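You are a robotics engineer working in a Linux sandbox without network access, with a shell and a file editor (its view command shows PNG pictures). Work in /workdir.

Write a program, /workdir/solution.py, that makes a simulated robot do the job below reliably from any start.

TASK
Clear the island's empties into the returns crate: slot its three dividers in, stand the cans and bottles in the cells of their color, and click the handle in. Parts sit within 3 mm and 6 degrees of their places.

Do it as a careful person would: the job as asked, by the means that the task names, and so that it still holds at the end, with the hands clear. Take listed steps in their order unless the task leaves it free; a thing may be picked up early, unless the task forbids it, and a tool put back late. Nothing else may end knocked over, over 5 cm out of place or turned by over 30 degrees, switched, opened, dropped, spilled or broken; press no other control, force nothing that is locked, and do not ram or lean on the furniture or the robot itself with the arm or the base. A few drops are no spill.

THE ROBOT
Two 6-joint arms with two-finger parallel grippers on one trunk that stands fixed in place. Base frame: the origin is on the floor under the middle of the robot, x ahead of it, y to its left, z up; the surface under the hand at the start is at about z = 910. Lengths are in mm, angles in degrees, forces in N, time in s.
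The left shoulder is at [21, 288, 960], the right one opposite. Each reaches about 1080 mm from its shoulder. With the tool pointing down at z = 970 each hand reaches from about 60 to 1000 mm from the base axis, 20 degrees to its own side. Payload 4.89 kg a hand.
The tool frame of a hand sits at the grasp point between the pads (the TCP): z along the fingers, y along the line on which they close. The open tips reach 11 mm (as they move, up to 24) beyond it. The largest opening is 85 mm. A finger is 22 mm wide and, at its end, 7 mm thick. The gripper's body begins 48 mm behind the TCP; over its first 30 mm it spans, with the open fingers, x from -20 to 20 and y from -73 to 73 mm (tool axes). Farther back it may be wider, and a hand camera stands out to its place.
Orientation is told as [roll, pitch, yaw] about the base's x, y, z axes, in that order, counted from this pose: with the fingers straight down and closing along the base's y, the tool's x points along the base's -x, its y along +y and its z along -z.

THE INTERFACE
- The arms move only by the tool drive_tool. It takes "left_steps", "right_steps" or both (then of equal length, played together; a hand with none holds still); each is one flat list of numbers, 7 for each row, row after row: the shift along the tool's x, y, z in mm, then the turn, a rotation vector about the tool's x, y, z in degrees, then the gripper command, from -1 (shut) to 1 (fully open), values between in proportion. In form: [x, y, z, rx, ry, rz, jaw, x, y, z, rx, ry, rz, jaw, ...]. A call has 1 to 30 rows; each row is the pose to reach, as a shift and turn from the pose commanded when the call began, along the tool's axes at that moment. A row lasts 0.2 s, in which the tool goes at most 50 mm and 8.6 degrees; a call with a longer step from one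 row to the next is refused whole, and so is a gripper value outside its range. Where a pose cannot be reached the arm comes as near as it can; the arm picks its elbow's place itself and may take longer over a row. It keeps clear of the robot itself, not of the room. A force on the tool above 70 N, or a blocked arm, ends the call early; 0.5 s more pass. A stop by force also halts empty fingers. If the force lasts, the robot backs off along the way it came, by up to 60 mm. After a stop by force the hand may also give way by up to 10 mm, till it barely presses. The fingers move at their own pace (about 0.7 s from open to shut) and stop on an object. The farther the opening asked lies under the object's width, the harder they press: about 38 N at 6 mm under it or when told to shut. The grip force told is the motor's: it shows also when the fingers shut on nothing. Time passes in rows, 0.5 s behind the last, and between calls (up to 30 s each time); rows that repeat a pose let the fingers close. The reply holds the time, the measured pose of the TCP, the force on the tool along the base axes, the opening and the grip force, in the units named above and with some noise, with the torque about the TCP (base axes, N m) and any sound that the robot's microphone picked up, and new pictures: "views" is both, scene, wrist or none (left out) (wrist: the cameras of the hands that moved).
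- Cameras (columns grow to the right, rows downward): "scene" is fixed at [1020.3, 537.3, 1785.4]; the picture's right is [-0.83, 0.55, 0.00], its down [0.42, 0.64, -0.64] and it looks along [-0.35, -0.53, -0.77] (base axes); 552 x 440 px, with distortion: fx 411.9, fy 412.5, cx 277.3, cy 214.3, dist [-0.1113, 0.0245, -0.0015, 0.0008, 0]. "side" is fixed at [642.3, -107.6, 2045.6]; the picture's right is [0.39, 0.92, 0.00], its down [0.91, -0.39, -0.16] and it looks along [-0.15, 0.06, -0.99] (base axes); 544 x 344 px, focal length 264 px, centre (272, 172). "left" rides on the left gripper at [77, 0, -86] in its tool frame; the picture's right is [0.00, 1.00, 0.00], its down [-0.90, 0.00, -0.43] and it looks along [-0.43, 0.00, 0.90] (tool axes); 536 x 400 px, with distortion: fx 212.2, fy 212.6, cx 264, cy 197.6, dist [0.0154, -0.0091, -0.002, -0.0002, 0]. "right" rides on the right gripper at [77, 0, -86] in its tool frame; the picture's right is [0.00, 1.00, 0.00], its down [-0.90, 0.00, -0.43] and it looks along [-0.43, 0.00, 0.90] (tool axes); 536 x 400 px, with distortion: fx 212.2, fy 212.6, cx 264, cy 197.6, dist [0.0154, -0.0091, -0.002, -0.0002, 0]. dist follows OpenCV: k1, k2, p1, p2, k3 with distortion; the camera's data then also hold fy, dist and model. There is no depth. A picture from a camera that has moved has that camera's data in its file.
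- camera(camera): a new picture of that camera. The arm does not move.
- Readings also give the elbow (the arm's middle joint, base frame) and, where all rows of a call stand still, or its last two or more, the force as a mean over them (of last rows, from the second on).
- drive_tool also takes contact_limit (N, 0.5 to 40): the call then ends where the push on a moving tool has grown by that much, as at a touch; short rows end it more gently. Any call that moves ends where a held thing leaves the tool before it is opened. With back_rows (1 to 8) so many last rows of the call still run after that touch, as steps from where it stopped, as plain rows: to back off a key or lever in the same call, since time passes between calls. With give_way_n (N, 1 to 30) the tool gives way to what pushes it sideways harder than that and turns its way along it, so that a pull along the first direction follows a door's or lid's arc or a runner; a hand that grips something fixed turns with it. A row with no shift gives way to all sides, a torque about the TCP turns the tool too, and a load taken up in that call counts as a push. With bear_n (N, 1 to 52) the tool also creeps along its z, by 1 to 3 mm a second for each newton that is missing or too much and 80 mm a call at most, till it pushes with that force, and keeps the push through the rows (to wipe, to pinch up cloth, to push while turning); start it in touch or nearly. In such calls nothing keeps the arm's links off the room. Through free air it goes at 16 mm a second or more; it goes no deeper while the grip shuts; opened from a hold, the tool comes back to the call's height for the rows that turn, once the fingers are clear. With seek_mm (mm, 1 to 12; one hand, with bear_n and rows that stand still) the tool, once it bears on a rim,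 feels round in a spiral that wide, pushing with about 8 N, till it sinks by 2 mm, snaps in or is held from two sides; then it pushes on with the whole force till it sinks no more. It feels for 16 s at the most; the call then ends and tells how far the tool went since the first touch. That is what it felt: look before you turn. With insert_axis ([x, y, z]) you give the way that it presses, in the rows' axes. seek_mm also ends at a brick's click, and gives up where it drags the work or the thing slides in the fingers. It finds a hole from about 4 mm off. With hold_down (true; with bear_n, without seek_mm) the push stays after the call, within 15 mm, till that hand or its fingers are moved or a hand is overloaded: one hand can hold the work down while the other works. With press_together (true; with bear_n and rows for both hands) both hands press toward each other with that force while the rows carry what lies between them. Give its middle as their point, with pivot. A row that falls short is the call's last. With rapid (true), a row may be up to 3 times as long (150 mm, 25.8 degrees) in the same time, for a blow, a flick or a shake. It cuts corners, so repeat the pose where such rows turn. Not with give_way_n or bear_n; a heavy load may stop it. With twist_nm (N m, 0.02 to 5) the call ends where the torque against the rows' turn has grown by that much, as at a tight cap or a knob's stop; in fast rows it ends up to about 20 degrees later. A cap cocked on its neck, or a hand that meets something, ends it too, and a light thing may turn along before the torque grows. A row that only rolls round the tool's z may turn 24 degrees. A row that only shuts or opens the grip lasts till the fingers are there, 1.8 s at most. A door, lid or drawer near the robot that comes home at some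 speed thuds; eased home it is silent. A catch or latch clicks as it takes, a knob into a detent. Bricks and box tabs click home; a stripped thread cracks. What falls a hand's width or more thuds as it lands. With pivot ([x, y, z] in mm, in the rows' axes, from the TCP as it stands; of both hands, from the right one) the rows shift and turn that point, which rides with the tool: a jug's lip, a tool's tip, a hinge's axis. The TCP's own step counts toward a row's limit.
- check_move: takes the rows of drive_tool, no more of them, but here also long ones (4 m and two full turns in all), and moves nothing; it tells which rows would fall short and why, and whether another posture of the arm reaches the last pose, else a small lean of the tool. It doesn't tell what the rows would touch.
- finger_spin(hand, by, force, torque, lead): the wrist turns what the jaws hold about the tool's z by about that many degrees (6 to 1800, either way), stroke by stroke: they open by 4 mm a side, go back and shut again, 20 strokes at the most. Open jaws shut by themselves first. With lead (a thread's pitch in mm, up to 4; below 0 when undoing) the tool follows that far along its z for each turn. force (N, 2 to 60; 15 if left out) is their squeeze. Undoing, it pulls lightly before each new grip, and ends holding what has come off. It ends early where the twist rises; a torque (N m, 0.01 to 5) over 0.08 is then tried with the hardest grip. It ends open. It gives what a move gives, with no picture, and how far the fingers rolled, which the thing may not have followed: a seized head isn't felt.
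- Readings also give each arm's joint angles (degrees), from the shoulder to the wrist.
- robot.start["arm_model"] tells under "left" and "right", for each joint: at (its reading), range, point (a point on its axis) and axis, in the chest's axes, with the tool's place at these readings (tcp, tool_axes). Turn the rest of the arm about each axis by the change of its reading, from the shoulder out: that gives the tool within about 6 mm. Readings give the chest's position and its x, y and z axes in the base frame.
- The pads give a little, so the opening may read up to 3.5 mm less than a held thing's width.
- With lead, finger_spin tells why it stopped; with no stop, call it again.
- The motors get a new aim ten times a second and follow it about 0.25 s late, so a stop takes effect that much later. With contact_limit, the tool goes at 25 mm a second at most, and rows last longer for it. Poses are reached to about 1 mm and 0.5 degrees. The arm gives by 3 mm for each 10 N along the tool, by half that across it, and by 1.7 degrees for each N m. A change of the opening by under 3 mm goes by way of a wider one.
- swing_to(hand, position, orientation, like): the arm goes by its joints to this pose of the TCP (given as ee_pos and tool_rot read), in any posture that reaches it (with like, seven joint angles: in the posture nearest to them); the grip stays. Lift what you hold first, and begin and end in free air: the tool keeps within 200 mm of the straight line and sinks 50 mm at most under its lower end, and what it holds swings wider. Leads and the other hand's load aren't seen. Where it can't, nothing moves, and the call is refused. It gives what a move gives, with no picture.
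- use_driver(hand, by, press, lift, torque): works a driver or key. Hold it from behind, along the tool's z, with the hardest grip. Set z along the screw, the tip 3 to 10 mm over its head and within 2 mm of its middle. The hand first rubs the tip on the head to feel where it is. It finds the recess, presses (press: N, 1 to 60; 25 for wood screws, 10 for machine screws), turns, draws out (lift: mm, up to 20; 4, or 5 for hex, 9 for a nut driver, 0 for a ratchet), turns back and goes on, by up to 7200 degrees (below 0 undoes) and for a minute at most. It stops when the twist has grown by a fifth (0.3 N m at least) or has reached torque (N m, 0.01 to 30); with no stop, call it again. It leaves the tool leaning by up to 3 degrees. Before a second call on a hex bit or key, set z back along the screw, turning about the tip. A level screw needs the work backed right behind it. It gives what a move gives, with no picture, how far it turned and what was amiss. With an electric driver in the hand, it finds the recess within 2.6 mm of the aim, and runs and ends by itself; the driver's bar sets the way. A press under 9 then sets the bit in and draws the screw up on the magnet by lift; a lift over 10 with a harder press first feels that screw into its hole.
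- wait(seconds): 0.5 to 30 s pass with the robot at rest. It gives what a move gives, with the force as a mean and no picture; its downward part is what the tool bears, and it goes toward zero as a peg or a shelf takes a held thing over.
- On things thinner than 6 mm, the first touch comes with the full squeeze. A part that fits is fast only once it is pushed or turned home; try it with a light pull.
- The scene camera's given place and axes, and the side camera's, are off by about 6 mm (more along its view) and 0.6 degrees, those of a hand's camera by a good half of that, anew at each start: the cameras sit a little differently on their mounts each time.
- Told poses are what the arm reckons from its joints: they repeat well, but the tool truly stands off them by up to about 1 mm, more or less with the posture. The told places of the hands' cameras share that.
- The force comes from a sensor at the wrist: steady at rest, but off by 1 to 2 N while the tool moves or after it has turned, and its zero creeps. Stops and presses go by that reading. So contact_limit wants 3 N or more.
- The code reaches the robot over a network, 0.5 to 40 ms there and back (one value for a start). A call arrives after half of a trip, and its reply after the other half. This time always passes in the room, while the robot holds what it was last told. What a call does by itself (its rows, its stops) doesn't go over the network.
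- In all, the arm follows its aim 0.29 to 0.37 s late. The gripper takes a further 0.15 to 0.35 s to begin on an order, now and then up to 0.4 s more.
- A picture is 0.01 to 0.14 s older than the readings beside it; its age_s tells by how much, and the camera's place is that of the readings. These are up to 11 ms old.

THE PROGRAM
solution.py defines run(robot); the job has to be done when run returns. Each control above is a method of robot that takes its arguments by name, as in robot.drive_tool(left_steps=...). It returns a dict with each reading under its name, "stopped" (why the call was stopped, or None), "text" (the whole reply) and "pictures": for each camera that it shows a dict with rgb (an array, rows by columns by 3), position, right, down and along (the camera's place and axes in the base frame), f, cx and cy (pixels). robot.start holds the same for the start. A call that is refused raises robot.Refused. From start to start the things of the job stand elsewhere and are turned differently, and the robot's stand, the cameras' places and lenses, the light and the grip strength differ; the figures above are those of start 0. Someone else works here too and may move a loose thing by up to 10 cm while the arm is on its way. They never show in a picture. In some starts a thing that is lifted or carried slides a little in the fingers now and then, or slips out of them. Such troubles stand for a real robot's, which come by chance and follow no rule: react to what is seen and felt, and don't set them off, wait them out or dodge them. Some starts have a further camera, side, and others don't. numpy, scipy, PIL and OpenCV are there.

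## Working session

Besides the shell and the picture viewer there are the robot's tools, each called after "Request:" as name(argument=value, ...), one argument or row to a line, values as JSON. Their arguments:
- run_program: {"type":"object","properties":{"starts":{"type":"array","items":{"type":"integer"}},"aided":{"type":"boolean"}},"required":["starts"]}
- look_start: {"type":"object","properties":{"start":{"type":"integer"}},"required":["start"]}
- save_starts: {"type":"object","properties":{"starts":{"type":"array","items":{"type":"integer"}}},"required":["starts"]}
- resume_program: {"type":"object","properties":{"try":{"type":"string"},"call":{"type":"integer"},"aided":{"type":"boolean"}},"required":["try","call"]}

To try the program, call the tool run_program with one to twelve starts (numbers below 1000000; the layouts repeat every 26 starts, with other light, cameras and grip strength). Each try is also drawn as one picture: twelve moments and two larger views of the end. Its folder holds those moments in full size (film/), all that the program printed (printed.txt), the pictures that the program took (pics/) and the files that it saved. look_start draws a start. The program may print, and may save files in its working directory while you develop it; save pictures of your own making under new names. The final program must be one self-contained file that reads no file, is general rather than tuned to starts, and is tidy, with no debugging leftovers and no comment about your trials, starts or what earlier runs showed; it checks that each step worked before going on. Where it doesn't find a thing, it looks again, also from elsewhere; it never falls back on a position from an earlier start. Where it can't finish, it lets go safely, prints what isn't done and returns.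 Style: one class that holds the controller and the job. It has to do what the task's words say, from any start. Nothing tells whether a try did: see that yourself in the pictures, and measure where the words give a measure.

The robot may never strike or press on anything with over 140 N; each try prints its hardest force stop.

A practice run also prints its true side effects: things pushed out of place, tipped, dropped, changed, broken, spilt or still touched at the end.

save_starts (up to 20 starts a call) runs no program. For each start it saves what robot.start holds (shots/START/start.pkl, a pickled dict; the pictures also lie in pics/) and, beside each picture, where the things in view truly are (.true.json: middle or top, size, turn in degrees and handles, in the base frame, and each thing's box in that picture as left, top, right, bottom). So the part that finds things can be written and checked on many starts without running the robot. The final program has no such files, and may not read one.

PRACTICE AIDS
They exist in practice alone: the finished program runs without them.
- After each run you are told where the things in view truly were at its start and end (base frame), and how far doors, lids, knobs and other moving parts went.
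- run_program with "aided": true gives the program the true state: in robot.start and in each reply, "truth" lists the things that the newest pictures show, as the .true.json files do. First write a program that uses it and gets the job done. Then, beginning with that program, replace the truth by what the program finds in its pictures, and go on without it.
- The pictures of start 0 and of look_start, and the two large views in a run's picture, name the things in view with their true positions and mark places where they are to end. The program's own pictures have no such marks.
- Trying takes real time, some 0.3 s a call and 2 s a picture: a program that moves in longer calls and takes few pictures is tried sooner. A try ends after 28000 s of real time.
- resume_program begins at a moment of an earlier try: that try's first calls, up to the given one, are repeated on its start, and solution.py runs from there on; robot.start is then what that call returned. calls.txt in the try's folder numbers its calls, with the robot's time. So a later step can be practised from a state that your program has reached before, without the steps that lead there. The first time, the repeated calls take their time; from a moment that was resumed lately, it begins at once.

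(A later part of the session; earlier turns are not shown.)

```bash
cd /workdir && cat src/e_job.py
```

```text
# ---------------------------------------------------------------------------------- the job

STAGES = (("long",), ("short",), ("green", "red", "bottle"), ("handle",))
NAMES = {"long": "long divider", "short": "short divider", "green": "green can", "red": "red can",
         "bottle": "bottle", "handle": "handle", "crate": "crate"}
SURVEYS = (                              # the left tool's places and forward leans, for two rounds
    (((600, 170, 1320), 22), ((680, 560, 1330), 14), ((470, 340, 1370), 10)),
    (((450, 200, 1330), 16), ((660, 330, 1340), 16), ((560, 600, 1330), 14)))
MOST_TRIES = 24                          # looks and carries for the things of one kind
UNSEEN = make_thing("clutter", pose((900, 0, TABLE)), [box((0, 0, 0), (560, 900, POST + 8))])


class CratePacker:
    """Controls the robot and does the job. A step that goes wrong raises RuntimeError."""

    def __init__(self, robot):
        self.robot, self.readings = robot, robot.start
        self.aim = {hand: self.tool(hand) for hand in HANDS}
        self.opening = dict.fromkeys(HANDS, OPEN)
        self.cameras = {name: Record(name=name, mount=np.eye(4), white=None)
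                        for name in robot.start["pictures"]}
        self.things, self.crate, self.hold = [UNSEEN], None, None
        self.surveys, self.tries = cycle(SURVEYS), Counter()

    # ---- moving

    def tool(self, hand):
        frame = pose(self.readings[hand + "_ee_pos"])
        angles = self.readings[hand + "_tool_rot"]
        frame[:3, :3] = Rotation.from_euler("xyz", angles, degrees=True).as_matrix()
        return frame @ DOWN

    def gap(self, hand):
        return float(np.clip(self.readings[hand + "_finger_gap"], 0, OPEN))

    def drive(self, hand, poses, **options):
        """Drives the tool through the poses; tells why it stopped early, if it did."""
        while poses:
            poses = line(self.aim[hand], poses[0], 45, 8) + poses[1:]
            part, poses, rows = poses[:30], poses[30:], []
            for step in inverse(self.aim[hand]) @ np.array(part):
                rows += [*step[:3, 3], *turn_of(step), 2 * self.opening[hand] / OPEN - 1]
            steps = {hand + "_steps": [float(number) for number in rows]}
            self.readings = self.robot.drive_tool(**steps, **options)
            self.aim[hand] = self.tool(hand) if self.readings["stopped"] else part[-1]
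            if self.hold and self.hold.hand == hand:
                self.hold.thing.pose = self.tool(hand) @ self.hold.pose
            if self.readings["stopped"]:
                return self.readings["stopped"]
        return None

    def settle(self, hand, goal):
        """Brings the tool, which is at rest in free air, exactly to a pose close by."""
        self.aim[hand] = self.tool(hand)
        self.drive(hand, line(self.aim[hand], goal, 8, 3) + [goal] * 2)

    def feel_to(self, hand, goal, limit=7.0):
        """Goes straight toward the goal until a touch; tells how far from the goal it ended."""
        self.drive(hand, line(self.aim[hand], goal, 4, 2) + [goal], contact_limit=limit)
        return sum(apart(self.tool(hand), goal))

    def route(self, hand, goal):
        things, load = self.things, None
        if self.hold and self.hold.hand == hand:
            things = without(things, self.hold.thing)
            load = load_spheres(self.hold.thing.kind, self.hold.pose)
        other_arm = robot_spheres(OTHER[hand], self.tool(OTHER[hand]))
        return find_route(hand, self.tool(hand), goal, self.gap(hand), things, load, other_arm)

    def move(self, hand, goal, route=None):
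        """Takes the tool to the goal, clear of everything."""
        route = route or self.route(hand, goal)
        if not route:
            raise RuntimeError(f"the {hand} hand has no free way")
        stopped = self.drive(hand, route + [goal] * 2)
        if not stopped and sum(apart(self.tool(hand), goal)) > 8:
            stopped = self.drive(hand, [goal] * 5)
        if stopped or sum(apart(self.tool(hand), goal)) > 8:
            self.aim[hand] = self.tool(hand)
            raise RuntimeError(f"the {hand} hand didn't arrive: {stopped or 'it fell short'}")

    def go_to_first(self, choices):
        """Of choices (hand, tool pose, option), takes the first with a free way; gives its option."""
        for hand, goal, option in choices:
            self.park(OTHER[hand])
            route = self.route(hand, goal)
            if route:
                self.move(hand, goal, route)
                return option
        raise RuntimeError("no hand has a free way")

    def park(self, hand):
        if sum(apart(self.tool(hand), PARK[hand])) > 10:
            self.move(hand, PARK[hand])

    def set_jaws(self, hand, opening):
        if opening != self.opening[hand]:
            self.opening[hand] = opening
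            self.drive(hand, [self.aim[hand]])

    # ---- looking

    def snap(self, camera):
        if camera in HANDS:
            self.drive(camera, [self.aim[camera]], views="wrist")
            reply = self.readings
        else:
            reply = self.robot.camera(camera=camera)
        tools = {hand: self.tool(hand) for hand in HANDS}
        gap = self.gap(camera) if camera in HANDS else None
        return make_view(self.cameras[camera], reply["pictures"][camera], tools, gap)

    def look_at(self, thing, hands, distance, lean, taken=()):
        """A close picture of the thing, from another side than the views already taken."""
        options = [o for hand in hands for o in view_options(hand, thing, self.things, distance, lean)]
        for option in options:
            way, turn = apart(self.tool(option.hand), option.tool)
            option.cost += way / 300 + turn / 90
            for way, turn in (apart(view.tool @ pose(EYE), option.tool @ pose(EYE)) for view in taken):
                option.cost += max(0, 200 - way) / 20 + max(0, 90 - turn) / 6
        hand = self.go_to_first((o.hand, o.tool, o) for o in cheapest(options)[:5]).hand
        self.set_jaws(hand, OPEN)
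        return self.snap(hand)

    def overview(self):
        """Pictures of the whole island, from both hands and the fixed cameras."""
        views, survey = [], next(self.surveys)
        for hand in HANDS:
            self.park(hand)
            self.set_jaws(hand, OPEN)
            views.append(self.snap(hand))
        views += [self.snap(camera) for camera in self.cameras if camera not in HANDS]
        for hand in HANDS:
            for (x, y, z), lean in survey:
                self.move(hand, pose((x, y * SIDE[hand], z), (0, -lean, 0)) @ DOWN)
                views.append(self.snap(hand))
            self.park(hand)
        return views

    def calibrate(self, hand, views):
        """Learns how the hand's camera sits, from the crate in these and new views; gives the new."""
        taken, things = [], without(self.things, UNSEEN)
        for _ in range(4):
            taken.append(self.look_at(self.crate, [hand], 330, 20, taken))
        search(self.crate, taken, things, PLAY["crate"])
        own = [view for view in views + taken if view.camera.name == hand]
        refine(self.crate, own, things, PLAY["crate"], [self.cameras[hand]], (8, 6, 4, 3, 2, 1.5))
        return taken

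    def discover(self):
        """Finds the island and the crate, calibrates the cameras on it and finds the other things."""
        for _ in range(3):
            views = self.overview()
            for camera in self.cameras.values():
                camera.white = island_colour([view for view in views if view.camera is camera])
            known = [find_island(views)]
            for frame in likely_poses("crate", scan(views, known), 1):
                for view in best_views(make_thing("crate", frame), views):
                    known += confirm("crate", [frame], [view], known, 2 - len(known))
            if len(known) == 2:
                break
        else:
            raise RuntimeError("the crate isn't to be seen")
        self.crate = known[1]
        self.things = [*known, find_clutter(views, known), UNSEEN]
        for hand in HANDS:
            views += self.calibrate(hand, views)
        for view in views:
            if view.tool is None:
                align(view, self.crate, known)
        self.things = known
        self.take_stock(views)

    def of_kind(self, *kinds):
        return [thing for kind in kinds for thing in self.things if thing.kind == kind]

    def missing(self, kind):
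        return (1 if kind == "block" else len(seats(kind))) - len(self.of_kind(kind))

    def take_stock(self, views):
        """Finds the things that are missing in the views, and maps what else stands about."""
        self.things = without(self.things, *self.of_kind("clutter"))
        for kinds in (("block", *DIVIDERS, "red", "green"), ("bottle", "handle")):
            found = scan(views, self.things)
            for kind in filter(self.missing, kinds):
                frames = likely_poses(kind, found, self.missing(kind) + 3) if kind in PATTERNS else []
                frames += [block.pose @ pose(place) @ pose((x, 0, 0)) for block in self.of_kind("block")
                           for held, place in RESTS if held == kind for x in (0, -30, 30)]
                self.things += confirm(kind, frames, views, self.things, self.missing(kind))
        self.things.append(find_clutter(views, self.things))

    def look_again(self):
        """Surveys the island anew and brings the places of all things up to date."""
        views = self.overview()
        if not self.check_crate(best_views(self.crate, views)):
            frames = [shifted(self.crate.pose, (x, y, 0))
                      for x, y in product(range(-100, 101, 25), repeat=2)]
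            crates = confirm("crate", frames, views, [], 1)
            if not crates:
                raise RuntimeError("the crate isn't to be seen")
            self.move_crate(crates[0].pose)
        for thing in self.of_kind("block", *SLIM, *ROUND):
            shown, thing.views = best_views(thing, views), []
            if thing.seat is None and track(thing, shown, self.things, PLAY[thing.kind]) < SURE:
                self.things = without(self.things, thing) if thing.kind != "block" else self.things
        self.take_stock(views)

    def move_crate(self, frame):
        """Notes a new pose of the crate and of what is seated in it."""
        self.crate.pose = frame
        for thing in self.things:
            if thing.seat is not None:
                thing.pose = frame @ seats(thing.kind)[thing.seat]

    def check_crate(self, views):
        """Measures the crate; tells whether the views show it."""
        before = self.crate.pose
        seen = track(self.crate, views, self.things, (10, 10, 0, 0, 0, 3)) > 0.75 * SURE
        self.move_crate(self.crate.pose if seen else before)
        return seen

    def measure(self, thing, view):
        """Measures the thing in this and the camera's earlier views; tells whether it is there."""
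        before, views = thing.pose, [v for v in thing.views if v.camera is view.camera] + [view]
        search(thing, views, self.things, PLAY[thing.kind])
        seen = edge_scores(thing, [view], self.things, thing.pose[None])[0] > SURE
        thing.pose, thing.views = (thing.pose, views) if seen else (before, [])
        return seen

    def inspect(self, thing, hand):
        if not self.measure(thing, self.look_at(thing, [hand], 250, 25)):
            raise RuntimeError(f"the {NAMES[thing.kind]} isn't where it was")

    # ---- handling

    def holds(self, hand, kind, width):
        if kind in CANS:
            return self.readings[hand + "_finger_force"] > 2
        return abs(self.gap(hand) - width) < 2.5

    def close_on(self, hand, kind, width):
        """Shuts the jaws on a thing, on a can gently as it dents; tells whether they hold it."""
        for opening in (width + 3, width - 0.2, width - 3.3) if kind in CANS else (0.0,):
            self.set_jaws(hand, opening)
        return self.holds(hand, kind, width)

    def release(self, hand, width):
        """Opens the jaws a little and draws the hand back."""
        self.hold = None
        self.set_jaws(hand, min(width + 12, OPEN))
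        self.drive(hand, line(self.aim[hand], self.aim[hand] @ APPROACH, 10))

    def take(self, plan):
        """Grips the plan's thing where it stands."""
        hand, thing, grip = plan.hand, plan.thing, plan.grip

        def target():
            return thing.pose @ plan.pick.turn @ grip.pose

        self.park(OTHER[hand])
        self.set_jaws(hand, grip.opening)
        self.move(hand, target() @ APPROACH)
        if not self.measure(thing, self.snap(hand)):
            raise RuntimeError(f"the {NAMES[thing.kind]} isn't where it was")
        self.settle(hand, target() @ APPROACH)
        if self.feel_to(hand, target()) > 3 or not self.close_on(hand, thing.kind, grip.width):
            self.set_jaws(hand, grip.opening)
            self.drive(hand, line(self.aim[hand], target() @ APPROACH, 10))
            raise RuntimeError(f"the fingers missed the {NAMES[thing.kind]}")
        self.hold = Record(hand=hand, thing=thing, width=grip.width, pose=inverse(grip.pose),
                           origin=self.aim[hand], home=thing.pose)
        thing.views = []

    def check_hold(self, view):
        """Makes sure that the thing is still held, and notes if it has visibly slid."""
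        hand, thing = self.hold.hand, self.hold.thing
        if not self.holds(hand, thing.kind, self.hold.width):
            raise RuntimeError(f"the {NAMES[thing.kind]} has slipped out")
        if thing.kind in ROUND:
            slid = make_thing(thing.kind, thing.pose)
            score = search(slid, [view], [], (8, 0, 14, 0, 8, 0))
            if score > max(edge_scores(thing, [view], [], thing.pose[None])[0] + 0.15, SURE):
                thing.pose, self.hold.pose = slid.pose, inverse(view.tool) @ slid.pose

    def line_up(self, goal):
        """Brings the held thing over its goal, by sight; gives the thing's poses on the way in."""
        hand, thing = self.hold.hand, self.hold.thing
        ways = SET_DOWN if goal.seat is None else entries(thing.kind)
        for _ in range(4):
            grip = Record(pose=inverse(self.hold.pose), width=self.hold.width)
            options = place_options(hand, thing.kind, grip, goal, ways, without(self.things, thing))
            for option in options:
                option.cost += min(sum(apart(self.tool(hand), option.tools[0])) / 4, 8)
            place = self.go_to_first((hand, o.tools[0], o) for o in cheapest(options)[:4])
            view = self.snap(hand)
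            self.check_hold(view)
            if goal.seat is not None:
                if not self.check_crate([view]):
                    raise RuntimeError("the crate isn't where it was")
                goal.pose = self.crate.pose @ seats(thing.kind)[goal.seat]
            way = goal.pose @ place.way
            if sum(apart(self.tool(hand), way[0] @ inverse(self.hold.pose))) < 8:
                return way
        raise RuntimeError(f"the {NAMES[thing.kind]} doesn't come into line")

    def put(self, goal):
        """Brings the held thing to its goal, feels it in and lets go."""
        hand, thing = self.hold.hand, self.hold.thing
        clicks = thing.kind == "handle" and goal.seat is not None
        for _ in range(1 if thing.kind in DIVIDERS else 5):  # a caught divider turns in the fingers
            tools = list(self.line_up(goal) @ sidestep(thing) @ inverse(self.hold.pose))
            self.settle(hand, tools[0])
            passed = list(takewhile(lambda tool: self.feel_to(hand, tool) < 12, tools[1:]))
            if len(passed) == len(tools) - 1 and (not clicks or self.click_in(hand)):
                self.release(hand, self.hold.width)
                return
            thing.snags += 1
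            self.drive(hand, chain([self.aim[hand]] + tools[:-1][len(passed)::-1], 8))
        raise RuntimeError(f"the {NAMES[thing.kind]} doesn't go in")

    def click_in(self, hand):
        """Presses the handle into its forks; tells whether it then holds against a light pull."""
        self.drive(hand, line(self.aim[hand], shifted(self.aim[hand], -7 * UP), 1.0), contact_limit=16)
        seated, forces = self.tool(hand), []
        for rise in (0.5, 2.5, 0.5):
            self.drive(hand, [shifted(seated, rise * UP)] * 3)
            forces.append(self.readings[hand + "_ft_force"][2])
        return forces[1] < min(forces[0] - 2.5, -2)

    def put_back(self):
        """Sets the held thing down where it was taken from."""
        hand, origin = self.hold.hand, self.hold.origin
        self.go_to_first((hand, shifted(origin, height * UP), None) for height in (LIFT + 10, LIFT))
        self.settle(hand, self.aim[hand])
        self.feel_to(hand, origin)
        self.hold.thing.pose = self.hold.home
        self.release(hand, self.hold.width)

    def check_seated(self, thing, hand, seat):
        """Looks whether the thing sits in its seat, and if so, counts it as done."""
        thing.pose = self.crate.pose @ seats(thing.kind)[seat]
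        view = self.snap(hand) if thing.kind in ROUND else self.look_at(thing, [hand], 250, 35)
        self.check_crate([view])
        thing.pose = home = self.crate.pose @ seats(thing.kind)[seat]
        play = (8, 8, 0, 0, 0, 0) if thing.kind in ROUND else (0, 0, 16, 0, 6, 0)
        if track(thing, [view], self.things, play) < 0.75 * SURE:
            raise RuntimeError(f"the {NAMES[thing.kind]} doesn't show in its seat")
        if misplacement(thing, home) < 2.3 + 0.4 * thing.snags:
            thing.seat = seat
        thing.snags += 1

    def carry(self, plan):
        hand, goal = plan.hand, plan.place.goal
        self.take(plan)
        self.drive(hand, line(self.aim[hand], shifted(self.aim[hand], LIFT * UP), 8))
        self.put(goal)
        if goal.seat is None:
            plan.thing.pose = goal.pose
        else:
            self.check_seated(plan.thing, hand, goal.seat)

    def let_go(self):
        """Empties the hand, if it still holds something."""
        if self.hold and self.holds(self.hold.hand, self.hold.thing.kind, self.hold.width):
            self.put_back()
        self.hold = None

    def attempt(self, plan):
        """Carries the plan's thing, or first has a close look at it; recovers from trouble."""
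        self.tries[plan.thing.kind] += 1
        if self.tries[plan.thing.kind] > MOST_TRIES:
            raise RuntimeError(f"too many tries with the {NAMES[plan.thing.kind]} have failed")
        try:
            if any(view.camera.name == plan.hand for view in plan.thing.views):
                self.carry(plan)
            else:
                self.inspect(plan.thing, plan.hand)
        except RuntimeError as trouble:
            print(f"Looking again: {trouble}.")
            self.let_go()
            self.look_again()

    # ---- the steps in their order

    def waiting(self, kinds):
        return [thing for thing in self.of_kind(*kinds) if thing.seat is None]

    def undone(self, kinds):
        return [NAMES[kind] for kind in kinds if self.missing(kind) or self.waiting([kind])]

    def open_goals(self, kind):
        filled = [thing.seat for thing in self.of_kind(kind)]
        return [Record(pose=self.crate.pose @ seat, seat=number)
                for number, seat in enumerate(seats(kind)) if number not in filled]

    def bring_crate_near(self):
        """Draws the crate over the island if it stands too far off to be packed."""
        lane = packing_cost(self.crate.pose, self.things) > 32 and plan_lane(self.crate, self.things)
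        if not lane:
            return
        reserved = self.things + [make_thing("crate", frame) for frame in lane]
        while blocking := in_lane(lane, self.waiting(LOOSE)):
            plans = cheapest(plan_carry(thing, spot, self.things)
                             for thing in blocking for spot in free_spots(thing, reserved)[:4])
            if not plans:
                raise RuntimeError("there is no room to draw the crate nearer")
            self.attempt(plans[0])
        plan = plan_drag(self.crate, lane, self.things)
        if not plan or in_lane(lane, self.things):
            raise RuntimeError("the crate is out of reach")
        self.take(plan)
        self.hold.pose = inverse(plan.pick.turn @ plan.grip.pose)
        self.drive(plan.hand, chain([self.aim[plan.hand]] + plan.way, 8))
        self.release(plan.hand, plan.grip.width + 12)
        self.measure(self.crate, self.snap(plan.hand))

    def next_plan(self, waiting):
        """The next carry: straight to a seat, else by way of a free spot, else clearing the way.

        Of two seats the more awkward one is served first, while there is room for a slanted hand.
        """
        for thing in waiting:
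            for goal in self.open_goals(thing.kind):
                plan = misplacement(thing, goal.pose) < 30 and plan_carry(thing, goal, self.things)
                if plan:
                    return plan
        stuck = []
        for kind in dict.fromkeys(t.kind for t in waiting):
            alike = [t for t in waiting if t.kind == kind]
            choices = [(cheapest(plan_carry(thing, goal, self.things) for thing in alike), goal)
                       for goal in self.open_goals(kind)]
            plans, goal = max(choices, key=lambda c: c[0][0].cost if c[0] else np.inf)
            if kind in LOOSE and not (plans and plans[0].cost < 36):
                plans = cheapest(plans + [plan_detour(t, t, goal, self.things) for t in alike])
            if plans:
                return plans[0]
            stuck += [(thing, goal) for thing in alike]
        for (thing, goal), other in product(stuck, self.waiting(LOOSE)):
            if other is not thing and plan_carry(thing, goal, without(self.things, other)):
                plan = plan_detour(other, thing, goal, self.things)
                if plan:
                    return plan
        return None

    def complete(self, kinds):
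        """Seats all things of these kinds."""
        for _ in range(3):
            while plan := self.next_plan(self.waiting(kinds)):
                self.attempt(plan)
            if not self.undone(kinds):
                return
            self.look_again()
        raise RuntimeError(f"a {self.undone(kinds)[0]} isn't to be found or to be reached")

    def work(self):
        self.discover()
        self.bring_crate_near()
        for kinds in STAGES:
            self.complete(kinds)

    def run(self):
        """Does the job, takes the hands clear and tells what is left undone."""
        for step in (self.work, self.let_go, *(partial(self.park, hand) for hand in HANDS)):
            try:
                step()
            except (RuntimeError, self.robot.Refused) as trouble:
                print(f"Stopped: {trouble}.")
        undone = self.undone(sum(STAGES, ()))
        print(f"Not done: {', '.join(undone)}." if undone else "The crate is packed.")


def run(robot):
    CratePacker(robot).run()
```

```bash
cd /workdir && cat src/c_view.py src/d_fit.py
```

```text
# --------------------------------------------------------------------------------- pictures

STUFFS = ("red", "green", "blue", "wood", "brown", "clear", "top")
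GLOSS = {"red": 0.9, "green": 0.9}


def eye_of(view):
    """The camera's pose, with what has been learnt about its mount."""
    return view.told @ view.camera.mount


def project(view, points):
    """The pixels of points; those behind the camera come out far off the picture."""
    eye = eye_of(view)
    local = (points - eye[:3, 3]) @ eye[:3, :3]
    depth = np.maximum(local[..., 2], 1e-3)
    x, y = np.clip(local[..., 0] / depth, -9, 9), np.clip(local[..., 1] / depth, -9, 9)
    k1, k2, p1, p2, k3 = view.distortion
    square = np.minimum(x * x + y * y, 3.0)
    scale = 1 + square * (k1 + square * (k2 + square * k3)) + 2 * (p1 * y + p2 * x)
    return np.stack([x * scale + p2 * square, y * scale + p1 * square], -1) * view.focal + view.centre


def sample(image, pixels, interpolation=cv2.INTER_LINEAR):
    """The image's values at these pixels, zero outside it."""
    flat = pixels.reshape(-1, 2).astype(np.float32)
    padded = np.resize(flat, (len(flat) // 512 + 1, 512, 2))
    values = cv2.remap(image, padded, None, interpolation).reshape(-1, *image.shape[2:])
    return values[:len(flat)].reshape(pixels.shape[:-1] + image.shape[2:])


def blot(view, shapes):
    """A mask that is 0 over each of these convex clouds of points and 1 elsewhere."""
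    mask, eye = np.ones(view.rgb.shape[:2], np.float32), eye_of(view)
    for points in shapes:
        points = points[unit(points - eye[:3, 3]) @ eye[:3, 2] > 0.3]
        if len(points):
            cv2.fillConvexPoly(mask, cv2.convexHull(project(view, points).round().astype(np.int32)), 0)
    return mask


def robot_mask(view, tools, gaps):
    """1 where the picture shows the room, 0 where it may show the robot."""
    ball = unit(np.array(list(product((-1, 0, 1), repeat=3))))
    mask = blot(view, [sphere[:3] + sphere[3] * ball for hand in HANDS if hand != view.camera.name
                       for sphere in robot_spheres(hand, tools[hand], gaps[hand])])
    if view.camera.name in HANDS:
        own = [*hand_spheres(gaps[view.camera.name])[0],
               *np.linspace((15, -75, -64, 10), (15, 75, -64, 10), 31)]
        fingers = blot(view, [apply(view.tool, s[:3] + (s[3] + 3.5) * ball) for s in own])
        mask *= np.minimum.accumulate(fingers)
    return mask


def edge_image(view, kind):
    """The picture as it best shows the edges of such a thing: a shiny can shows by hue."""
    return view.rgb - GLOSS.get(kind, 0.0) * view.rgb.mean(2, keepdims=True)


def grain_of(image):
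    """The direction of the edge at each pixel, as a vector at twice its angle; short if it is faint."""
    x, y = (cv2.Sobel(image, -1, k, 1 - k) / 8 for k in (1, 0))
    xx, yy, xy = (x * x).sum(2), (y * y).sum(2), (x * y).sum(2)
    return np.dstack([xx - yy, 2 * xy]) / (xx + yy + 2 + 3 * np.median(xx + yy))[..., None]


def make_view(camera, picture, tools, gaps):
    told = pose(picture["position"])
    axes = np.transpose([picture["right"], picture["down"], picture["along"]])
    told[:3, :3] = Rotation.from_matrix(axes).as_matrix()
    view = Record(camera=camera, told=told, tool=tools.get(camera.name),
                  rgb=cv2.GaussianBlur(np.asarray(picture["rgb"], np.float32), (0, 0), 0.8),
                  centre=(picture["cx"] - 0.5, picture["cy"] - 0.5),
                  focal=(picture["f"], picture.get("fy", picture["f"])),
                  distortion=picture.get("dist", np.zeros(5)))
    view.free = robot_mask(view, tools, gaps)
    return view


def island_colour(views):
    """The colour in which one camera shows the island's top: the commonest light one there."""
    points = np.array(list(product(range(340, 1080, 10), range(-330, 500, 10), [TABLE])))
    colours = np.concatenate([sample(v.rgb, project(v, points))[sample(v.free, project(v, points)) == 1]
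                              for v in views])
    low, high = np.percentile(colours.sum(1), (50, 85))
    return np.median(colours[(colours.sum(1) >= low) & (colours.sum(1) <= high)], 0)


def ramp(values, none, full):
    return np.clip((values - none) / (full - none), 0, 1)


def tones_of(view):
    """The picture's colours against that of the island's top, as logarithms."""
    return np.log((view.rgb + 6) / (view.camera.white + 6))


def stuffs(view):
    """How much each pixel looks like each of STUFFS."""
    red, green, blue = tones_of(view).transpose(2, 0, 1)
    light, warm, cool = (red + green + blue) / 3, red - green, blue - green
    grey = ramp(np.hypot(warm, cool), 0.2, 0.1) * ramp(light, -1.1, -0.8)
    tint = cv2.GaussianBlur(cool - warm / 2, (0, 0), 1)
    local_tint = cv2.medianBlur(np.uint8(255 * ramp(tint, -0.25, 0.25)), 71) / 510 - 0.25
    top = np.maximum(grey * ramp(np.abs(tint), 0.1, 0.06), ramp(view.rgb.min(2), 215, 240))
    return np.float32(np.dstack([
        ramp(warm, 0.3, 0.5) * ramp(cool, -0.4, -0.2),
        ramp(warm, 0.02, -0.08) * ramp(cool, -0.15, -0.3),
        ramp(warm, -0.1, -0.25) * ramp(cool, 0.15, 0.3),
        ramp(np.abs(warm - 0.2), 0.2, 0.1) * ramp(np.abs(cool + 0.4), 0.3, 0.2),
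        ramp(light, -0.35, -0.6) * ramp(np.abs(warm - 0.2), 0.24, 0.14) * ramp(cool, -0.3, -0.18),
        grey * ramp(tint - local_tint, 0.015, 0.05) * ramp(light, 0.25, 0.0),
        cv2.morphologyEx(top, cv2.MORPH_OPEN, np.ones((5, 5)))]))


# ------------------------------------------------------------------------ measuring by edges

SURE = 0.33                              # the edge score from which a thing counts as seen
PLAY = {kind: (24, 24, 0, 0, 0, 0) if kind in ROUND else (16, 10, 0, 0, 0, 5) for kind in SKIN}
FALLEN_PLAY = (6, 4, 4, 4, 2, 3)
MOUNT_PLAY = (4, 4, 6, 0.5, 0.5, 0.5)
CAN = [lathe((32.7, -48), (33, 42), (31.5, 50), (27.6, 61.5)), lathe((27.3, 56.5), (27.6, 61.5))]
ROUNDS = {  # convex parts that show by their outline
    "crate": [lathe((23.7, FLOOR)) + (x, s * PITCH / 2, 0) for x in COLUMN.values() for s in (-1, 1)],
    "bottle": [lathe((32, -89), (32, -10), (31.5, 40), (30.5, 53), (27.5, 64)),
               lathe((15.3, 92), (15, 104)), lathe((15, 104))],
    "red": CAN, "green": CAN,
}
NOTCHES = {
    "crate": [box((s * 120, 0, POST - 10), (4, 6.5, 10)) for s in (-1, 1)],
    "long": [box((s * PITCH / 2, 0, 15.5), (3, 2.5, 15.5)) for s in (-1, 1)],
    "short": [box((0, 0, -15.5), (3, 2.5, 15.5))],
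}
CORNERS = np.array(list(product((-1, 1), repeat=3)))
BOX_EDGES = np.array([(a, b) for a, b in combinations(CORNERS, 2) if norm(a - b) == 2])


def outline(points, eye):
    """The outline of a convex cloud of points as the eye sees it, in straight pieces."""
    sights = unit(points - eye)
    flat = sights @ np.linalg.svd(sights, full_matrices=False)[2][1:].T
    rim = points[cv2.convexHull(np.float32(1000 * flat), returnPoints=False).ravel()]
    return np.stack([rim, np.roll(rim, 1, 0)], 1)


def contour(thing, view, things):
    """Short strokes along the thing's edges that the view can show, as pairs of points in its frame."""
    eye = eye_of(view)[:3, 3]
    own_eye = apply(inverse(thing.pose), eye)
    boxes = [] if thing.kind in ROUND else thing.solids + NOTCHES.get(thing.kind, [])
    edges = np.concatenate([solid.centre + solid.half * BOX_EDGES for solid in boxes]
                           + [outline(points, own_eye) for points in ROUNDS.get(thing.kind, [])])
    lengths = view.focal[0] * norm(unit(edges[:, 0] - own_eye) - unit(edges[:, 1] - own_eye))
    strokes = np.array([a + np.outer((k + 0.5, k + 0.6), b - a) / count
                        for (a, b), count in zip(edges, (lengths / 3 + 0.8).astype(int))
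                        for k in range(count)])
    points = apply(thing.pose, strokes[:, 0])
    covered = hidden(eye, points, without(things, thing), 2.5)
    return strokes[~covered & ~hidden(eye, points, [thing] if boxes else [])]


def in_picture(view, strokes):
    """The pixels of strokes and their normals there."""
    pixels = project(view, strokes)
    return pixels[..., 0, :], unit(pixels[..., 1, :] - pixels[..., 0, :])[..., ::-1] * (1, -1)


def nearest_edges(thing, view, strokes, reach):
    """Finds the picture's edge beside each stroke, so many pixels off at the most."""
    pixels, normals = in_picture(view, apply(thing.pose, strokes))
    steps = np.arange(-reach - 1, reach + 1.1, 0.5)
    across = pixels[:, None] + normals[:, None] * steps[:, None]
    clear = sample(view.free, across).min(1) == 1
    along, image = normals[:, None, ::-1] * (1, -1), edge_image(view, thing.kind)
    colours = sum(sample(image, across + k * along, cv2.INTER_CUBIC) for k in (-1.2, 0, 1.2)) / 3
    slopes = norm(colours[:, 2:] - colours[:, :-2])
    before, here, after = slopes[:, :-2], slopes[:, 1:-1], slopes[:, 2:]
    offsets = steps[2:-2] + 0.25 * (after - before) / np.maximum(2 * here - before - after, 1e-6)
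    strengths = here / (here + 6) * (here > np.maximum(before, after))
    best = np.arange(len(strokes)), (strengths * np.exp(-0.5 * (steps[2:-2] / reach) ** 2)).argmax(1)
    offsets = np.clip(offsets[best], -reach, reach)
    return Record(view=view, points=strokes[clear, 0], normals=normals[clear], offsets=offsets[clear],
                  pixels=(pixels + normals * offsets[:, None])[clear], weights=strengths[best][clear])


def refine(thing, views, things, play, cameras=(), reaches=(3, 2, 1.5)):
    """Moves the thing, and the mounts of these cameras, till its edges lie on those in the pictures.

    `play` tells how far it may be off along and about its axes. Gives the share of edges that agree.
    """
    contours = [contour(thing, view, things) for view in views]
    start, scales = thing.pose, np.array([play] + [MOUNT_PLAY] * len(cameras), float)

    def misses(numbers):
        changes = [pose(row[:3], row[3:]) for row in numbers.reshape(-1, 6) * scales]
        thing.pose = start @ changes[0]
        for camera, change in zip(cameras, changes[1:]):
            camera.mount = change
        return np.concatenate([((project(m.view, apply(thing.pose, m.points)) - m.pixels)
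                                * m.normals).sum(1) for m in matches])

    numbers, nudges = np.zeros(scales.size), 0.01 * np.eye(scales.size)
    for reach in reaches:
        matches = [nearest_edges(thing, v, c, reach) for v, c in zip(views, contours)]
        weights = np.concatenate([m.weights for m in matches])
        slopes = 100 * (np.array([misses(numbers + nudge) for nudge in nudges]) - misses(numbers))
        for _ in range(5):
            errors = misses(numbers)
            pulls = slopes * weights ** 2 / (1 + (3 * errors / reach) ** 2)
            numbers -= np.linalg.solve(pulls @ slopes.T + np.eye(scales.size), pulls @ errors + numbers)
        errors = misses(numbers)
    return (weights * np.exp(-errors ** 2)).sum() / (len(errors) + 5)


def edge_scores(thing, views, things, frames, blur=0.1):
    """For each pose of the thing, how well the pictures' edges run along its own; 0 by chance."""
    total, count = 0.0, 20.0
    for view in views:
        strokes = contour(thing, view, things)
        strokes = strokes[::len(strokes) * len(frames) // 150000 + 1]
        turns = frames[:, None, :3, :3].transpose(0, 1, 3, 2)
        pixels, normals = in_picture(view, strokes @ turns + frames[:, None, None, :3, 3])
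        grain = grain_of(edge_image(view, thing.kind)) * view.free[..., None]
        grain = sample(cv2.GaussianBlur(grain, (0, 0), blur), pixels)
        x, y = normals[..., 0], normals[..., 1]
        total += (grain[..., 0] * (x * x - y * y) + grain[..., 1] * 2 * x * y).sum(1)
        count += (3 * sample(view.free, pixels).sum(1) + len(strokes)) / 4
    return total / count


def search(thing, views, things, play):
    """Moves the thing to the best fit within its play along and about its axes; gives the score.

    Few edges tell the place of a slim thing along its length, so that gets a finer second look.
    """
    for steps in ((2, 2, 2, 4, 2, 1.5), (0.5, 99, 99, 99, 99, 99)):
        grid = product(*(step * np.arange(-(p // step), p // step + 1) for p, step in zip(play, steps)))
        frames = thing.pose @ np.array([pose(row[:3], row[3:]) for row in grid])
        thing.pose = frames[edge_scores(thing, views, things, frames).argmax()]
        refine(thing, views, things, np.minimum(play, 3), reaches=(1.5 + steps[0], 2, 1.5))
    return edge_scores(thing, views, things, thing.pose[None])[0]


def track(thing, views, things, play):
    """Like search, but the thing keeps close to its pose unless another fits clearly better."""
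    rival = make_thing(thing.kind, thing.pose)
    rival_score = search(rival, views, without(things, thing), play)
    score = search(thing, views, things, np.minimum(play, (2, 2, 0, 0, 0, 1)))
    if rival_score > max(score + 0.08, SURE):
        thing.pose, score = rival.pose, rival_score
    return score
```

```bash
cd /workdir && cat src/d_look.py; cat exp5.py; cat ed.py; cat ev.sh
```

```text
# ----------------------------------------------------------------- finding things by colour

CELL = 5.0
GRID = np.stack(np.meshgrid(np.arange(100, 1300, CELL), np.arange(-700, 1100, CELL), TABLE,
                            indexing="ij"), -1)[:, :, 0]
LEVELS = (8, 35, 65, 95, 125, 155, 190, 230, 270, 310)
RESTS = (("long", (0, 46, 39)), ("short", (0, 11, 39)), ("short", (0, -24, 39)),
         ("handle", (0, -57, 17)))       # where the slotted block can hold what
RACK = SOLIDS["block"] + [box(place, SOLIDS[kind][0].half) for kind, place in RESTS[:3]]


def probes(weight, stuff, levels, places):
    """Where round a thing a stuff has to show (or, with a negative weight, must not)."""
    pairs = list(product(levels, places))
    return [(weight / len(pairs), STUFFS.index(stuff), LEVELS.index(z), place[:2]) for z, place in pairs]


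CORE, AROUND = lathe((15, 0))[::9], lathe((50, 0))[::4]
BAR = list(product(range(-125, 126, 25), [0]))
BESIDE = [*product(range(-120, 121, 60), (-22, 22)), *product((-160, -145, 145, 160), [0])]
PATTERNS = {
    "crate": [probe for colour, x in zip(STUFFS, COLUMN.values()) for s in (-1, 1)
              for probe in probes(1 / 6, colour, [8], CORE + (x, s * PITCH / 2, 0))],
    "block": probes(0.5, "wood", (35, 65), product((-60, 0, 60), (46, 11, -24)))
    + probes(0.3, "wood", (35, 65), product((-105, -90, 90, 105), [46]))
    + probes(0.2, "wood", [8], product((-65, 0, 65), (-58, 58)))
    + probes(-0.4, "wood", (35, 65), product((-100, 100), (-40, -24, 0)))
    + probes(-0.4, "wood", [65], product((-100, -50, 0, 50, 100), (-50, 70))),
    "bottle": probes(1, "clear", LEVELS[1:6], CORE) + probes(-0.7, "clear", (125, 155), AROUND),
    "handle": probes(0.5, "brown", [8], BAR) + probes(-0.6, "top", [8], BAR)
    + probes(-0.5, "brown", [8], BESIDE) + probes(0.5, "top", [8], BESIDE),
    **{colour: probes(0.8, colour, (35, 65), CORE) + probes(-0.5, colour, [65], AROUND)
       + probes(-1, "top", (8, 65, 95, 125), 1.5 * CORE)
       for colour in ("red", "green")},
}


def scan(views, things, levels=LEVELS, measure=stuffs):
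    """For each stuff, level and place, the share of the views that show that stuff there.

    A view doesn't count where it shows the robot, one of the things, or the room beyond the island.
    """
    total, count = 0.0, 0.2
    for view in views:
        known = [apply(t.pose, skin(s)) for t in things if t.kind in SKIN for s in t.solids]
        counts = view.free * blot(view, known)
        for island in (t for t in things if t.kind == "island"):
            top = island.solids[0].half * np.mgrid[0.03:1.98:30j, 0.01:2:90j, 0:1].reshape(3, -1).T
            counts *= 1 - blot(view, [apply(island.pose, top)])
        counts = cv2.erode(counts, np.ones((5, 5)))
        pixels = project(view, GRID + np.multiply.outer(levels, UP)[:, None, None])
        total += sample(measure(view) * counts[..., None], pixels)
        count += sample(counts, pixels)
    return Record(shares=np.moveaxis(total, -1, 0) / count, count=count)


def find_island(views):
    """The island, by the near and the right edge of its top."""
    top = scan(views, [], [0]).shares[STUFFS.index("top"), 0] > 0.5
    ahead, left = ((share > 0.6 * share.max()).argmax() for share in (top.mean(1), top.mean(0)))
    return make_thing("island", pose(GRID[ahead, left] - (CELL, CELL, 0)))


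def likely_poses(kind, found, count=6):
    """The poses at which the colours of a scan are most like those of such a thing."""
    headings = [0] if kind in ROUND else range(0, 180 if kind == "handle" else 360, 4)
    scores = np.zeros((len(headings), *GRID.shape[:2]), np.float32)
    for score, heading in zip(scores, headings):
        for weight, stuff, level, place in PATTERNS[kind]:
            cells = np.round(yawed(heading)[:2, :2] @ place / CELL).astype(int)
            score += weight * np.roll(found.shares[stuff, level], -cells, (0, 1))
    best, poses = scores.max(0), []
    while len(poses) < count and best.max() > 0.12:
        i, j = np.unravel_index(best.argmax(), best.shape)
        poses.append(yawed(headings[scores[:, i, j].argmax()], GRID[i, j] + FOOT[kind] * UP))
        best[norm(GRID - GRID[i, j]) < 50] = 0
    return poses


def rest_poses(kind, things):
    """The poses in which the slotted block can hold such a thing."""
    return [block.pose @ pose(place) @ pose((x, 0, 0)) for block in things if block.kind == "block"
            for held, place in RESTS if held == kind for x in (0, -30, 30)]


def find_clutter(views, things):
    """Whatever stands on the island besides the things.

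    Hardly a view shows the island's top through it, and on its surface the views agree in colour.
    """
    def measure(view):
        tones = tones_of(view).clip(-2.5, 0.2)
        return np.float32(np.dstack([tones, norm(tones) ** 2, stuffs(view)[..., STUFFS.index("top")]]))

    levels = np.arange(15, 316, 15)
    found = scan(views, things, levels, measure)
    *tones, square, top = found.shares * found.count / np.maximum(found.count - 0.2, 0.1)
    filled = ndimage.uniform_filter(np.float32((top < 0.2) & (found.count > 1.5)), (1, 5, 5)) > 0.5
    hull = levels[filled[1:].sum(0)] * filled[1:].any(0)
    discord = (square - np.square(tones).sum(0)) * found.count / np.maximum(found.count - 1.2, 0.5)
    discord = np.moveaxis(ndimage.uniform_filter(discord, (1, 7, 7)), 0, -1) + 9 * (levels > hull[..., None])
    surface = (levels * (discord < 1.3 * discord.min(-1, keepdims=True) + 0.05)).max(-1)
    heights = (hull > 0) * (np.maximum(surface, hull / 2) + 12)
    heights[clearances(GRID + 5 * UP, 0.0, [t for t in things if t.kind in SKIN]) < 12] = 0
    return make_thing("clutter", pose(GRID[0, 0]), [relief(heights[::2, ::2])])


def best_views(thing, views):
    """The few views that show the most of the thing."""
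    def size(view):
        seen = sample(view.free, project(view, apply(thing.pose, SKIN[thing.kind]))).mean()
        return seen ** 2 * view.focal[0] / max(apart(view.told, thing.pose)[0], 400)

    return sorted(views, key=size, reverse=True)[:4]


def confirm(kind, frames, views, things, count):
    """Of things of this kind near these poses, the best few whose edges really show."""
    tried = [make_thing(kind, frame, RACK if kind == "block" else None) for frame in frames]
    scores = [search(thing, best_views(thing, views), things, PLAY[kind]) for thing in tried]
    found = []
    for k in np.argsort(scores)[::-1]:
        others = [t for t in things + found if t.kind in SKIN and t.kind != "block"]
        if scores[k] > SURE and clearances(tried[k].pose[None, :3, 3], 0.0, others)[0] > 5:
            found.append(make_thing(kind, tried[k].pose))
    return found[:count]


def unexplained(view, things):
    """The view with the edges of these things blanked out."""
    free = view.free.copy()
    for thing in (t for t in things if t.kind in SKIN):
        for pixel in project(view, apply(thing.pose, contour(thing, view, things)[:, 0])):
            cv2.circle(free, pixel.round().astype(int), 1, 0, 2)
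    return Record(**{**vars(view), "free": free})


def tossed(kind, found, random, count):
    """Random poses of a fallen thing: those of many that lie most within stuff of its colour."""
    stuff = {"long": "wood", "short": "wood", "handle": "brown", "bottle": "clear"}.get(kind, kind)
    shares, half = found.shares[STUFFS.index(stuff)], SOLIDS[kind][0].half
    odds = shares.max(0).ravel().astype(float) ** 4 + 1e-9
    frames = np.tile(np.eye(4), (10 * count, 1, 1))
    angles = random.normal(0, (22, 10, 0), (len(frames), 3)) * random.uniform(0, 1.4, (len(frames), 1))
    angles[:, 0] += 90 * (kind != "handle")
    angles[:, 2] = random.uniform(0, 360, len(frames))
    frames[:, :3, :3] = Rotation.from_euler("xyz", angles, degrees=True).as_matrix()
    frames[:, :3, 3] = random.choice(GRID.reshape(-1, 3), len(frames), p=odds / odds.sum())
    frames[:, 2, 3] += np.abs(frames[:, 2, :3]) @ half + random.normal(0, 25, len(frames)).clip(0)
    fit = 0.0
    for point in (*(0.8 * half * CORNERS), *(0.3 * half * CORNERS[::7])):
        x, y, z = ((frames @ [*point, 1])[:, :3] - GRID[0, 0]).T
        fit += ndimage.map_coordinates(shares, (z / 15, x / CELL, y / CELL), order=1).clip(0, 0.6)
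    return frames[np.argsort(fit)[-count:]]


def distinct_best(frames, scores, count):
    """The best poses, but only one of those that are much alike."""
    order = np.argsort(-scores)
    marks = np.c_[frames[order, :2, 3] // 16, np.abs(frames[order, 0, 0]) // 0.25]
    return frames[order[np.sort(np.unique(marks, axis=0, return_index=True)[1])[:count]]]


def fit_fallen(thing, views, things):
    """Fits a thing that may lie anyhow, with the right side up; gives the score."""
    turns = [pose(turn=(angle, 0, 0)) for angle in (0, 90 if thing.kind == "handle" else 180)]
    refine(thing, views, things, FALLEN_PLAY, reaches=(5, 4, 3, 2))
    rivals = [make_thing(thing.kind, thing.pose @ turn) for turn in turns]
    scores = [refine(rival, views, without(things, thing), FALLEN_PLAY) for rival in rivals]
    thing.pose, thing.fallen = rivals[np.argmax(scores)].pose, True
    if thing.kind == "handle" and lean_of(thing.pose) > 90:
        thing.pose = thing.pose @ pose(turn=(180, 0, 0))
    return edge_scores(thing, views, things, thing.pose[None])[0]


def fallen_guesses(kind, views, things):
    """Things of this kind, lying anyhow, where the views show such edges; the likeliest first."""
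    random, views = np.random.default_rng(len(views)), [unexplained(view, things) for view in views]
    standing = [t for t in things if t.kind not in ("block", "crate")]
    frames = tossed(kind, scan(views, standing, np.arange(0, 121, 15)), random, 60000)
    model = make_thing(kind, frames[-1])
    for blur, count in ((4, 400), (3, 200), (3, 100), (2, 50), (2, 30), (1, 20), (1, 10)):
        scores = [edge_scores(model, views, [], part, blur)
                  for part in np.array_split(frames, len(frames) // 3000)]
        best = distinct_best(frames, np.concatenate(scores), count)
        nudges = random.normal(0, blur * np.array([1.5, 1, 1, 1.5, 0.7, 0.7]), (12000 // count, 6))
        frames = np.concatenate([best] + [best @ pose(nudge[:3], nudge[3:]) for nudge in nudges])
    guesses = [make_thing(kind, frame) for frame in (*best, *rest_poses(kind, things))]
    scores = [fit_fallen(guess, best_views(guess, views), things) for guess in guesses]
    return [guesses[k] for k in np.argsort(scores)[::-1][:3] if scores[k] > 0.6 * SURE]


def align(view, crate, things):
    """Corrects the place of a fixed camera by where it shows the crate."""
    shown = make_thing("crate", crate.pose)
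    if search(shown, [view], without(things, crate), (24, 24, 0, 0, 0, 2)) > SURE:
        view.camera.mount = inverse(view.told) @ crate.pose @ inverse(shown.pose) @ eye_of(view)


import pickle,time,traceback
np.set_printoptions(suppress=True,precision=1,linewidth=200)
KIND={'returns crate':'crate','long divider':'long','short divider':'short','handle bar':'handle','empty water bottle':'bottle','soda can':'can','slotted block':'block'}
_mv=make_view
def make_view(camera,picture,tools,gap):
    v=_mv(camera,picture,tools,gap); v.picture=picture; return v
class X(CratePacker):
    pics=[]; tag='survey'; cur=None; truth=[]
    def say(s,*a): print(f"t{s.readings['t']:.0f}",*a)
    def drive(s,h,poses,**k):
        st=super().drive(h,poses,**k); r=s.readings
        if st or r.get('heard') or 'leant' in r['text'] or 'out of reach' in r['text']:
            s.say(f"   {h[0]} {s.tag} EVENT",st and ('touch' if 'as much as was asked' in st else st[:90]),r.get('heard'),'LEANT'*('leant' in r['text']),'REACH'*('out of reach' in r['text']),'err',s.tool(h)[:3,3]-poses[-1][:3,3],'at',s.tool(h)[:3,3],'F',r[h+'_ft_force'],'gap',r[h+'_finger_gap'],r[h+'_finger_force'])
        return st
    def snap(s,c):
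        v=super().snap(c); p=dict(v.picture); s.truth=s.readings.get('truth') or []
        p.update(cam=c,truth=s.truth,tag=s.tag,now={k:x for k,x in s.readings.items() if k not in('pictures','truth','text')},mount=v.camera.mount,
            cur=s.cur and ([i for i,t in enumerate(s.things) if t is s.cur]+[None])[0],hold=s.hold and s.hold.pose,world=[(t.kind,t.pose,t.seat) for t in s.things])
        s.pics.append(p); v.n=len(s.pics)-1; return v
    def off(s,th):
        C=[t for t in s.truth if KIND.get(t['name'])==('can' if th.kind in CANS else th.kind)]
        if not C: return ''
        t=min(C,key=lambda t:norm(t['centre']-th.pose[:3,3])); c=np.array(t['centre'])
        if th.kind in('crate','block'): c[2]=910
        new=yawed(t['yaw'] if th.kind not in ROUND else yaw_of(th.pose),c)
        if th.kind!='crate' and abs(wrap(yaw_of(new)-yaw_of(th.pose)))>90: new=new@yawed(180)
        d=inverse(th.pose)@new; bad=norm(d[:3,3])>2.6 or t['tilt']>2
        return f"{th.kind} off {d[:3,3]} {yaw_of(d):.1f} tilt {t['tilt']}"+' !!!!'*bool(bad)
    def score(s,th,v): return '%.2f #%d'%(edge_scores(th,[v],s.things,th.pose[None])[0],v.n)
    def calibrate(s,h,V):
        s.tag='cal'; s.cur=s.crate; r=super().calibrate(h,V); m=s.cameras[h].mount; s.say('cal',h,m[:3,3],turn_of(m),s.off(s.crate),[s.score(s.crate,v) for v in r]); return r
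    def take_stock(s,V):
        super().take_stock(V); s.say('stock',[(t.kind,*t.pose[:2,3].round().astype(int).tolist()) for t in s.things])
        s.pics[-1]['clutter']=np.float16(s.things[-1].solids[0].distances)
    def look_again(s): s.tag='again'; super().look_again()
    def measure(s,th,v):
        b=th.pose; ok=super().measure(th,v); s.say('  ',s.tag,ok,s.score(th,v),'moved %.1f'%apart(b,th.pose)[0],s.off(th)); return ok
    def inspect(s,t,h): s.tag='inspect'; s.cur=t; super().inspect(t,h)
    def take(s,p):
        s.say('TAKE',p.thing.kind,p.hand,'tilt',round(np.degrees(np.arcsin(p.grip.pose[0,2]))),'x %.0f'%p.grip.pose[0,3],'cant',p.grip.cant,'cost %.0f'%p.cost,'seat',hasattr(p,'place') and p.place.goal.seat,'cpu %.0f'%time.process_time()); s.tag='near'; s.cur=p.thing; super().take(p); s.tag='hover'
    def close_on(s,h,k,w):
        ok=super().close_on(h,k,w); s.tag='shut'; s.say('   grip',s.gap(h),s.readings[h+'_finger_force'],ok); return ok
    def check_hold(s,v):
        th=s.hold.thing; b=th.pose; h=s.hold.hand
        try: super().check_hold(v)
        finally: s.say('   hover',s.gap(h),s.readings[h+'_finger_force'],s.score(th,v),'slid %.1f'%apart(b,th.pose)[0],s.off(th))
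    def check_crate(s,V):
        b=s.crate.pose; ok=super().check_crate(V); s.say('   crate',ok,s.score(s.crate,V[0]),'moved %.1f'%apart(b,s.crate.pose)[0],s.off(s.crate)); return ok
    def click_in(s,h):
        s.tag='click'; ok=super().click_in(h); s.say('   click',ok,s.readings[h+'_ft_force']); return ok
    def check_seated(s,t,h,g):
        s.tag='done'
        try: super().check_seated(t,h,g)
        finally: s.say('   DONE',t.seat,'mis %.1f'%misplacement(t,s.crate.pose@seats(t.kind)[g]),s.off(t))
def run(robot):
    x=X(robot)
    try: x.run()
    except Exception as e: print('EXC',traceback.format_exc())
    finally: pickle.dump(x.pics,open('pics.pkl','wb')); print('END t',x.readings['t'],'cpu %.0f'%time.process_time(),'\n'*3000)
class E:
    def __init__(s,n):
        import glob; s.p=glob.glob('src/%s*.py'%n)[0]; s.s=open(s.p).read()
    def __enter__(s): return s
    def __exit__(s,t,*a):
        if not t: open(s.p,'w').write(s.s)
    def rep(s,a,b):
        assert s.s.count(a)==1,(s.s.count(a),a); s.s=s.s.replace(a,b)
    def span(s,a,b,new):
        i=s.s.index(a); j=s.s.index(b,i+1) if b else len(s.s); s.s=s.s[:i]+new+s.s[j:]
for d in runs/$1_start${3:-*}; do echo "== $d"; grep -a 'EVENT\|!!!!\|Looking\|Error\|Stopped\|Not done\|packed\|False\|DONE None' $d/printed.txt | grep -av 'click EVENT None snap' | cut -c1-190 | head -${2:-6}; done
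```

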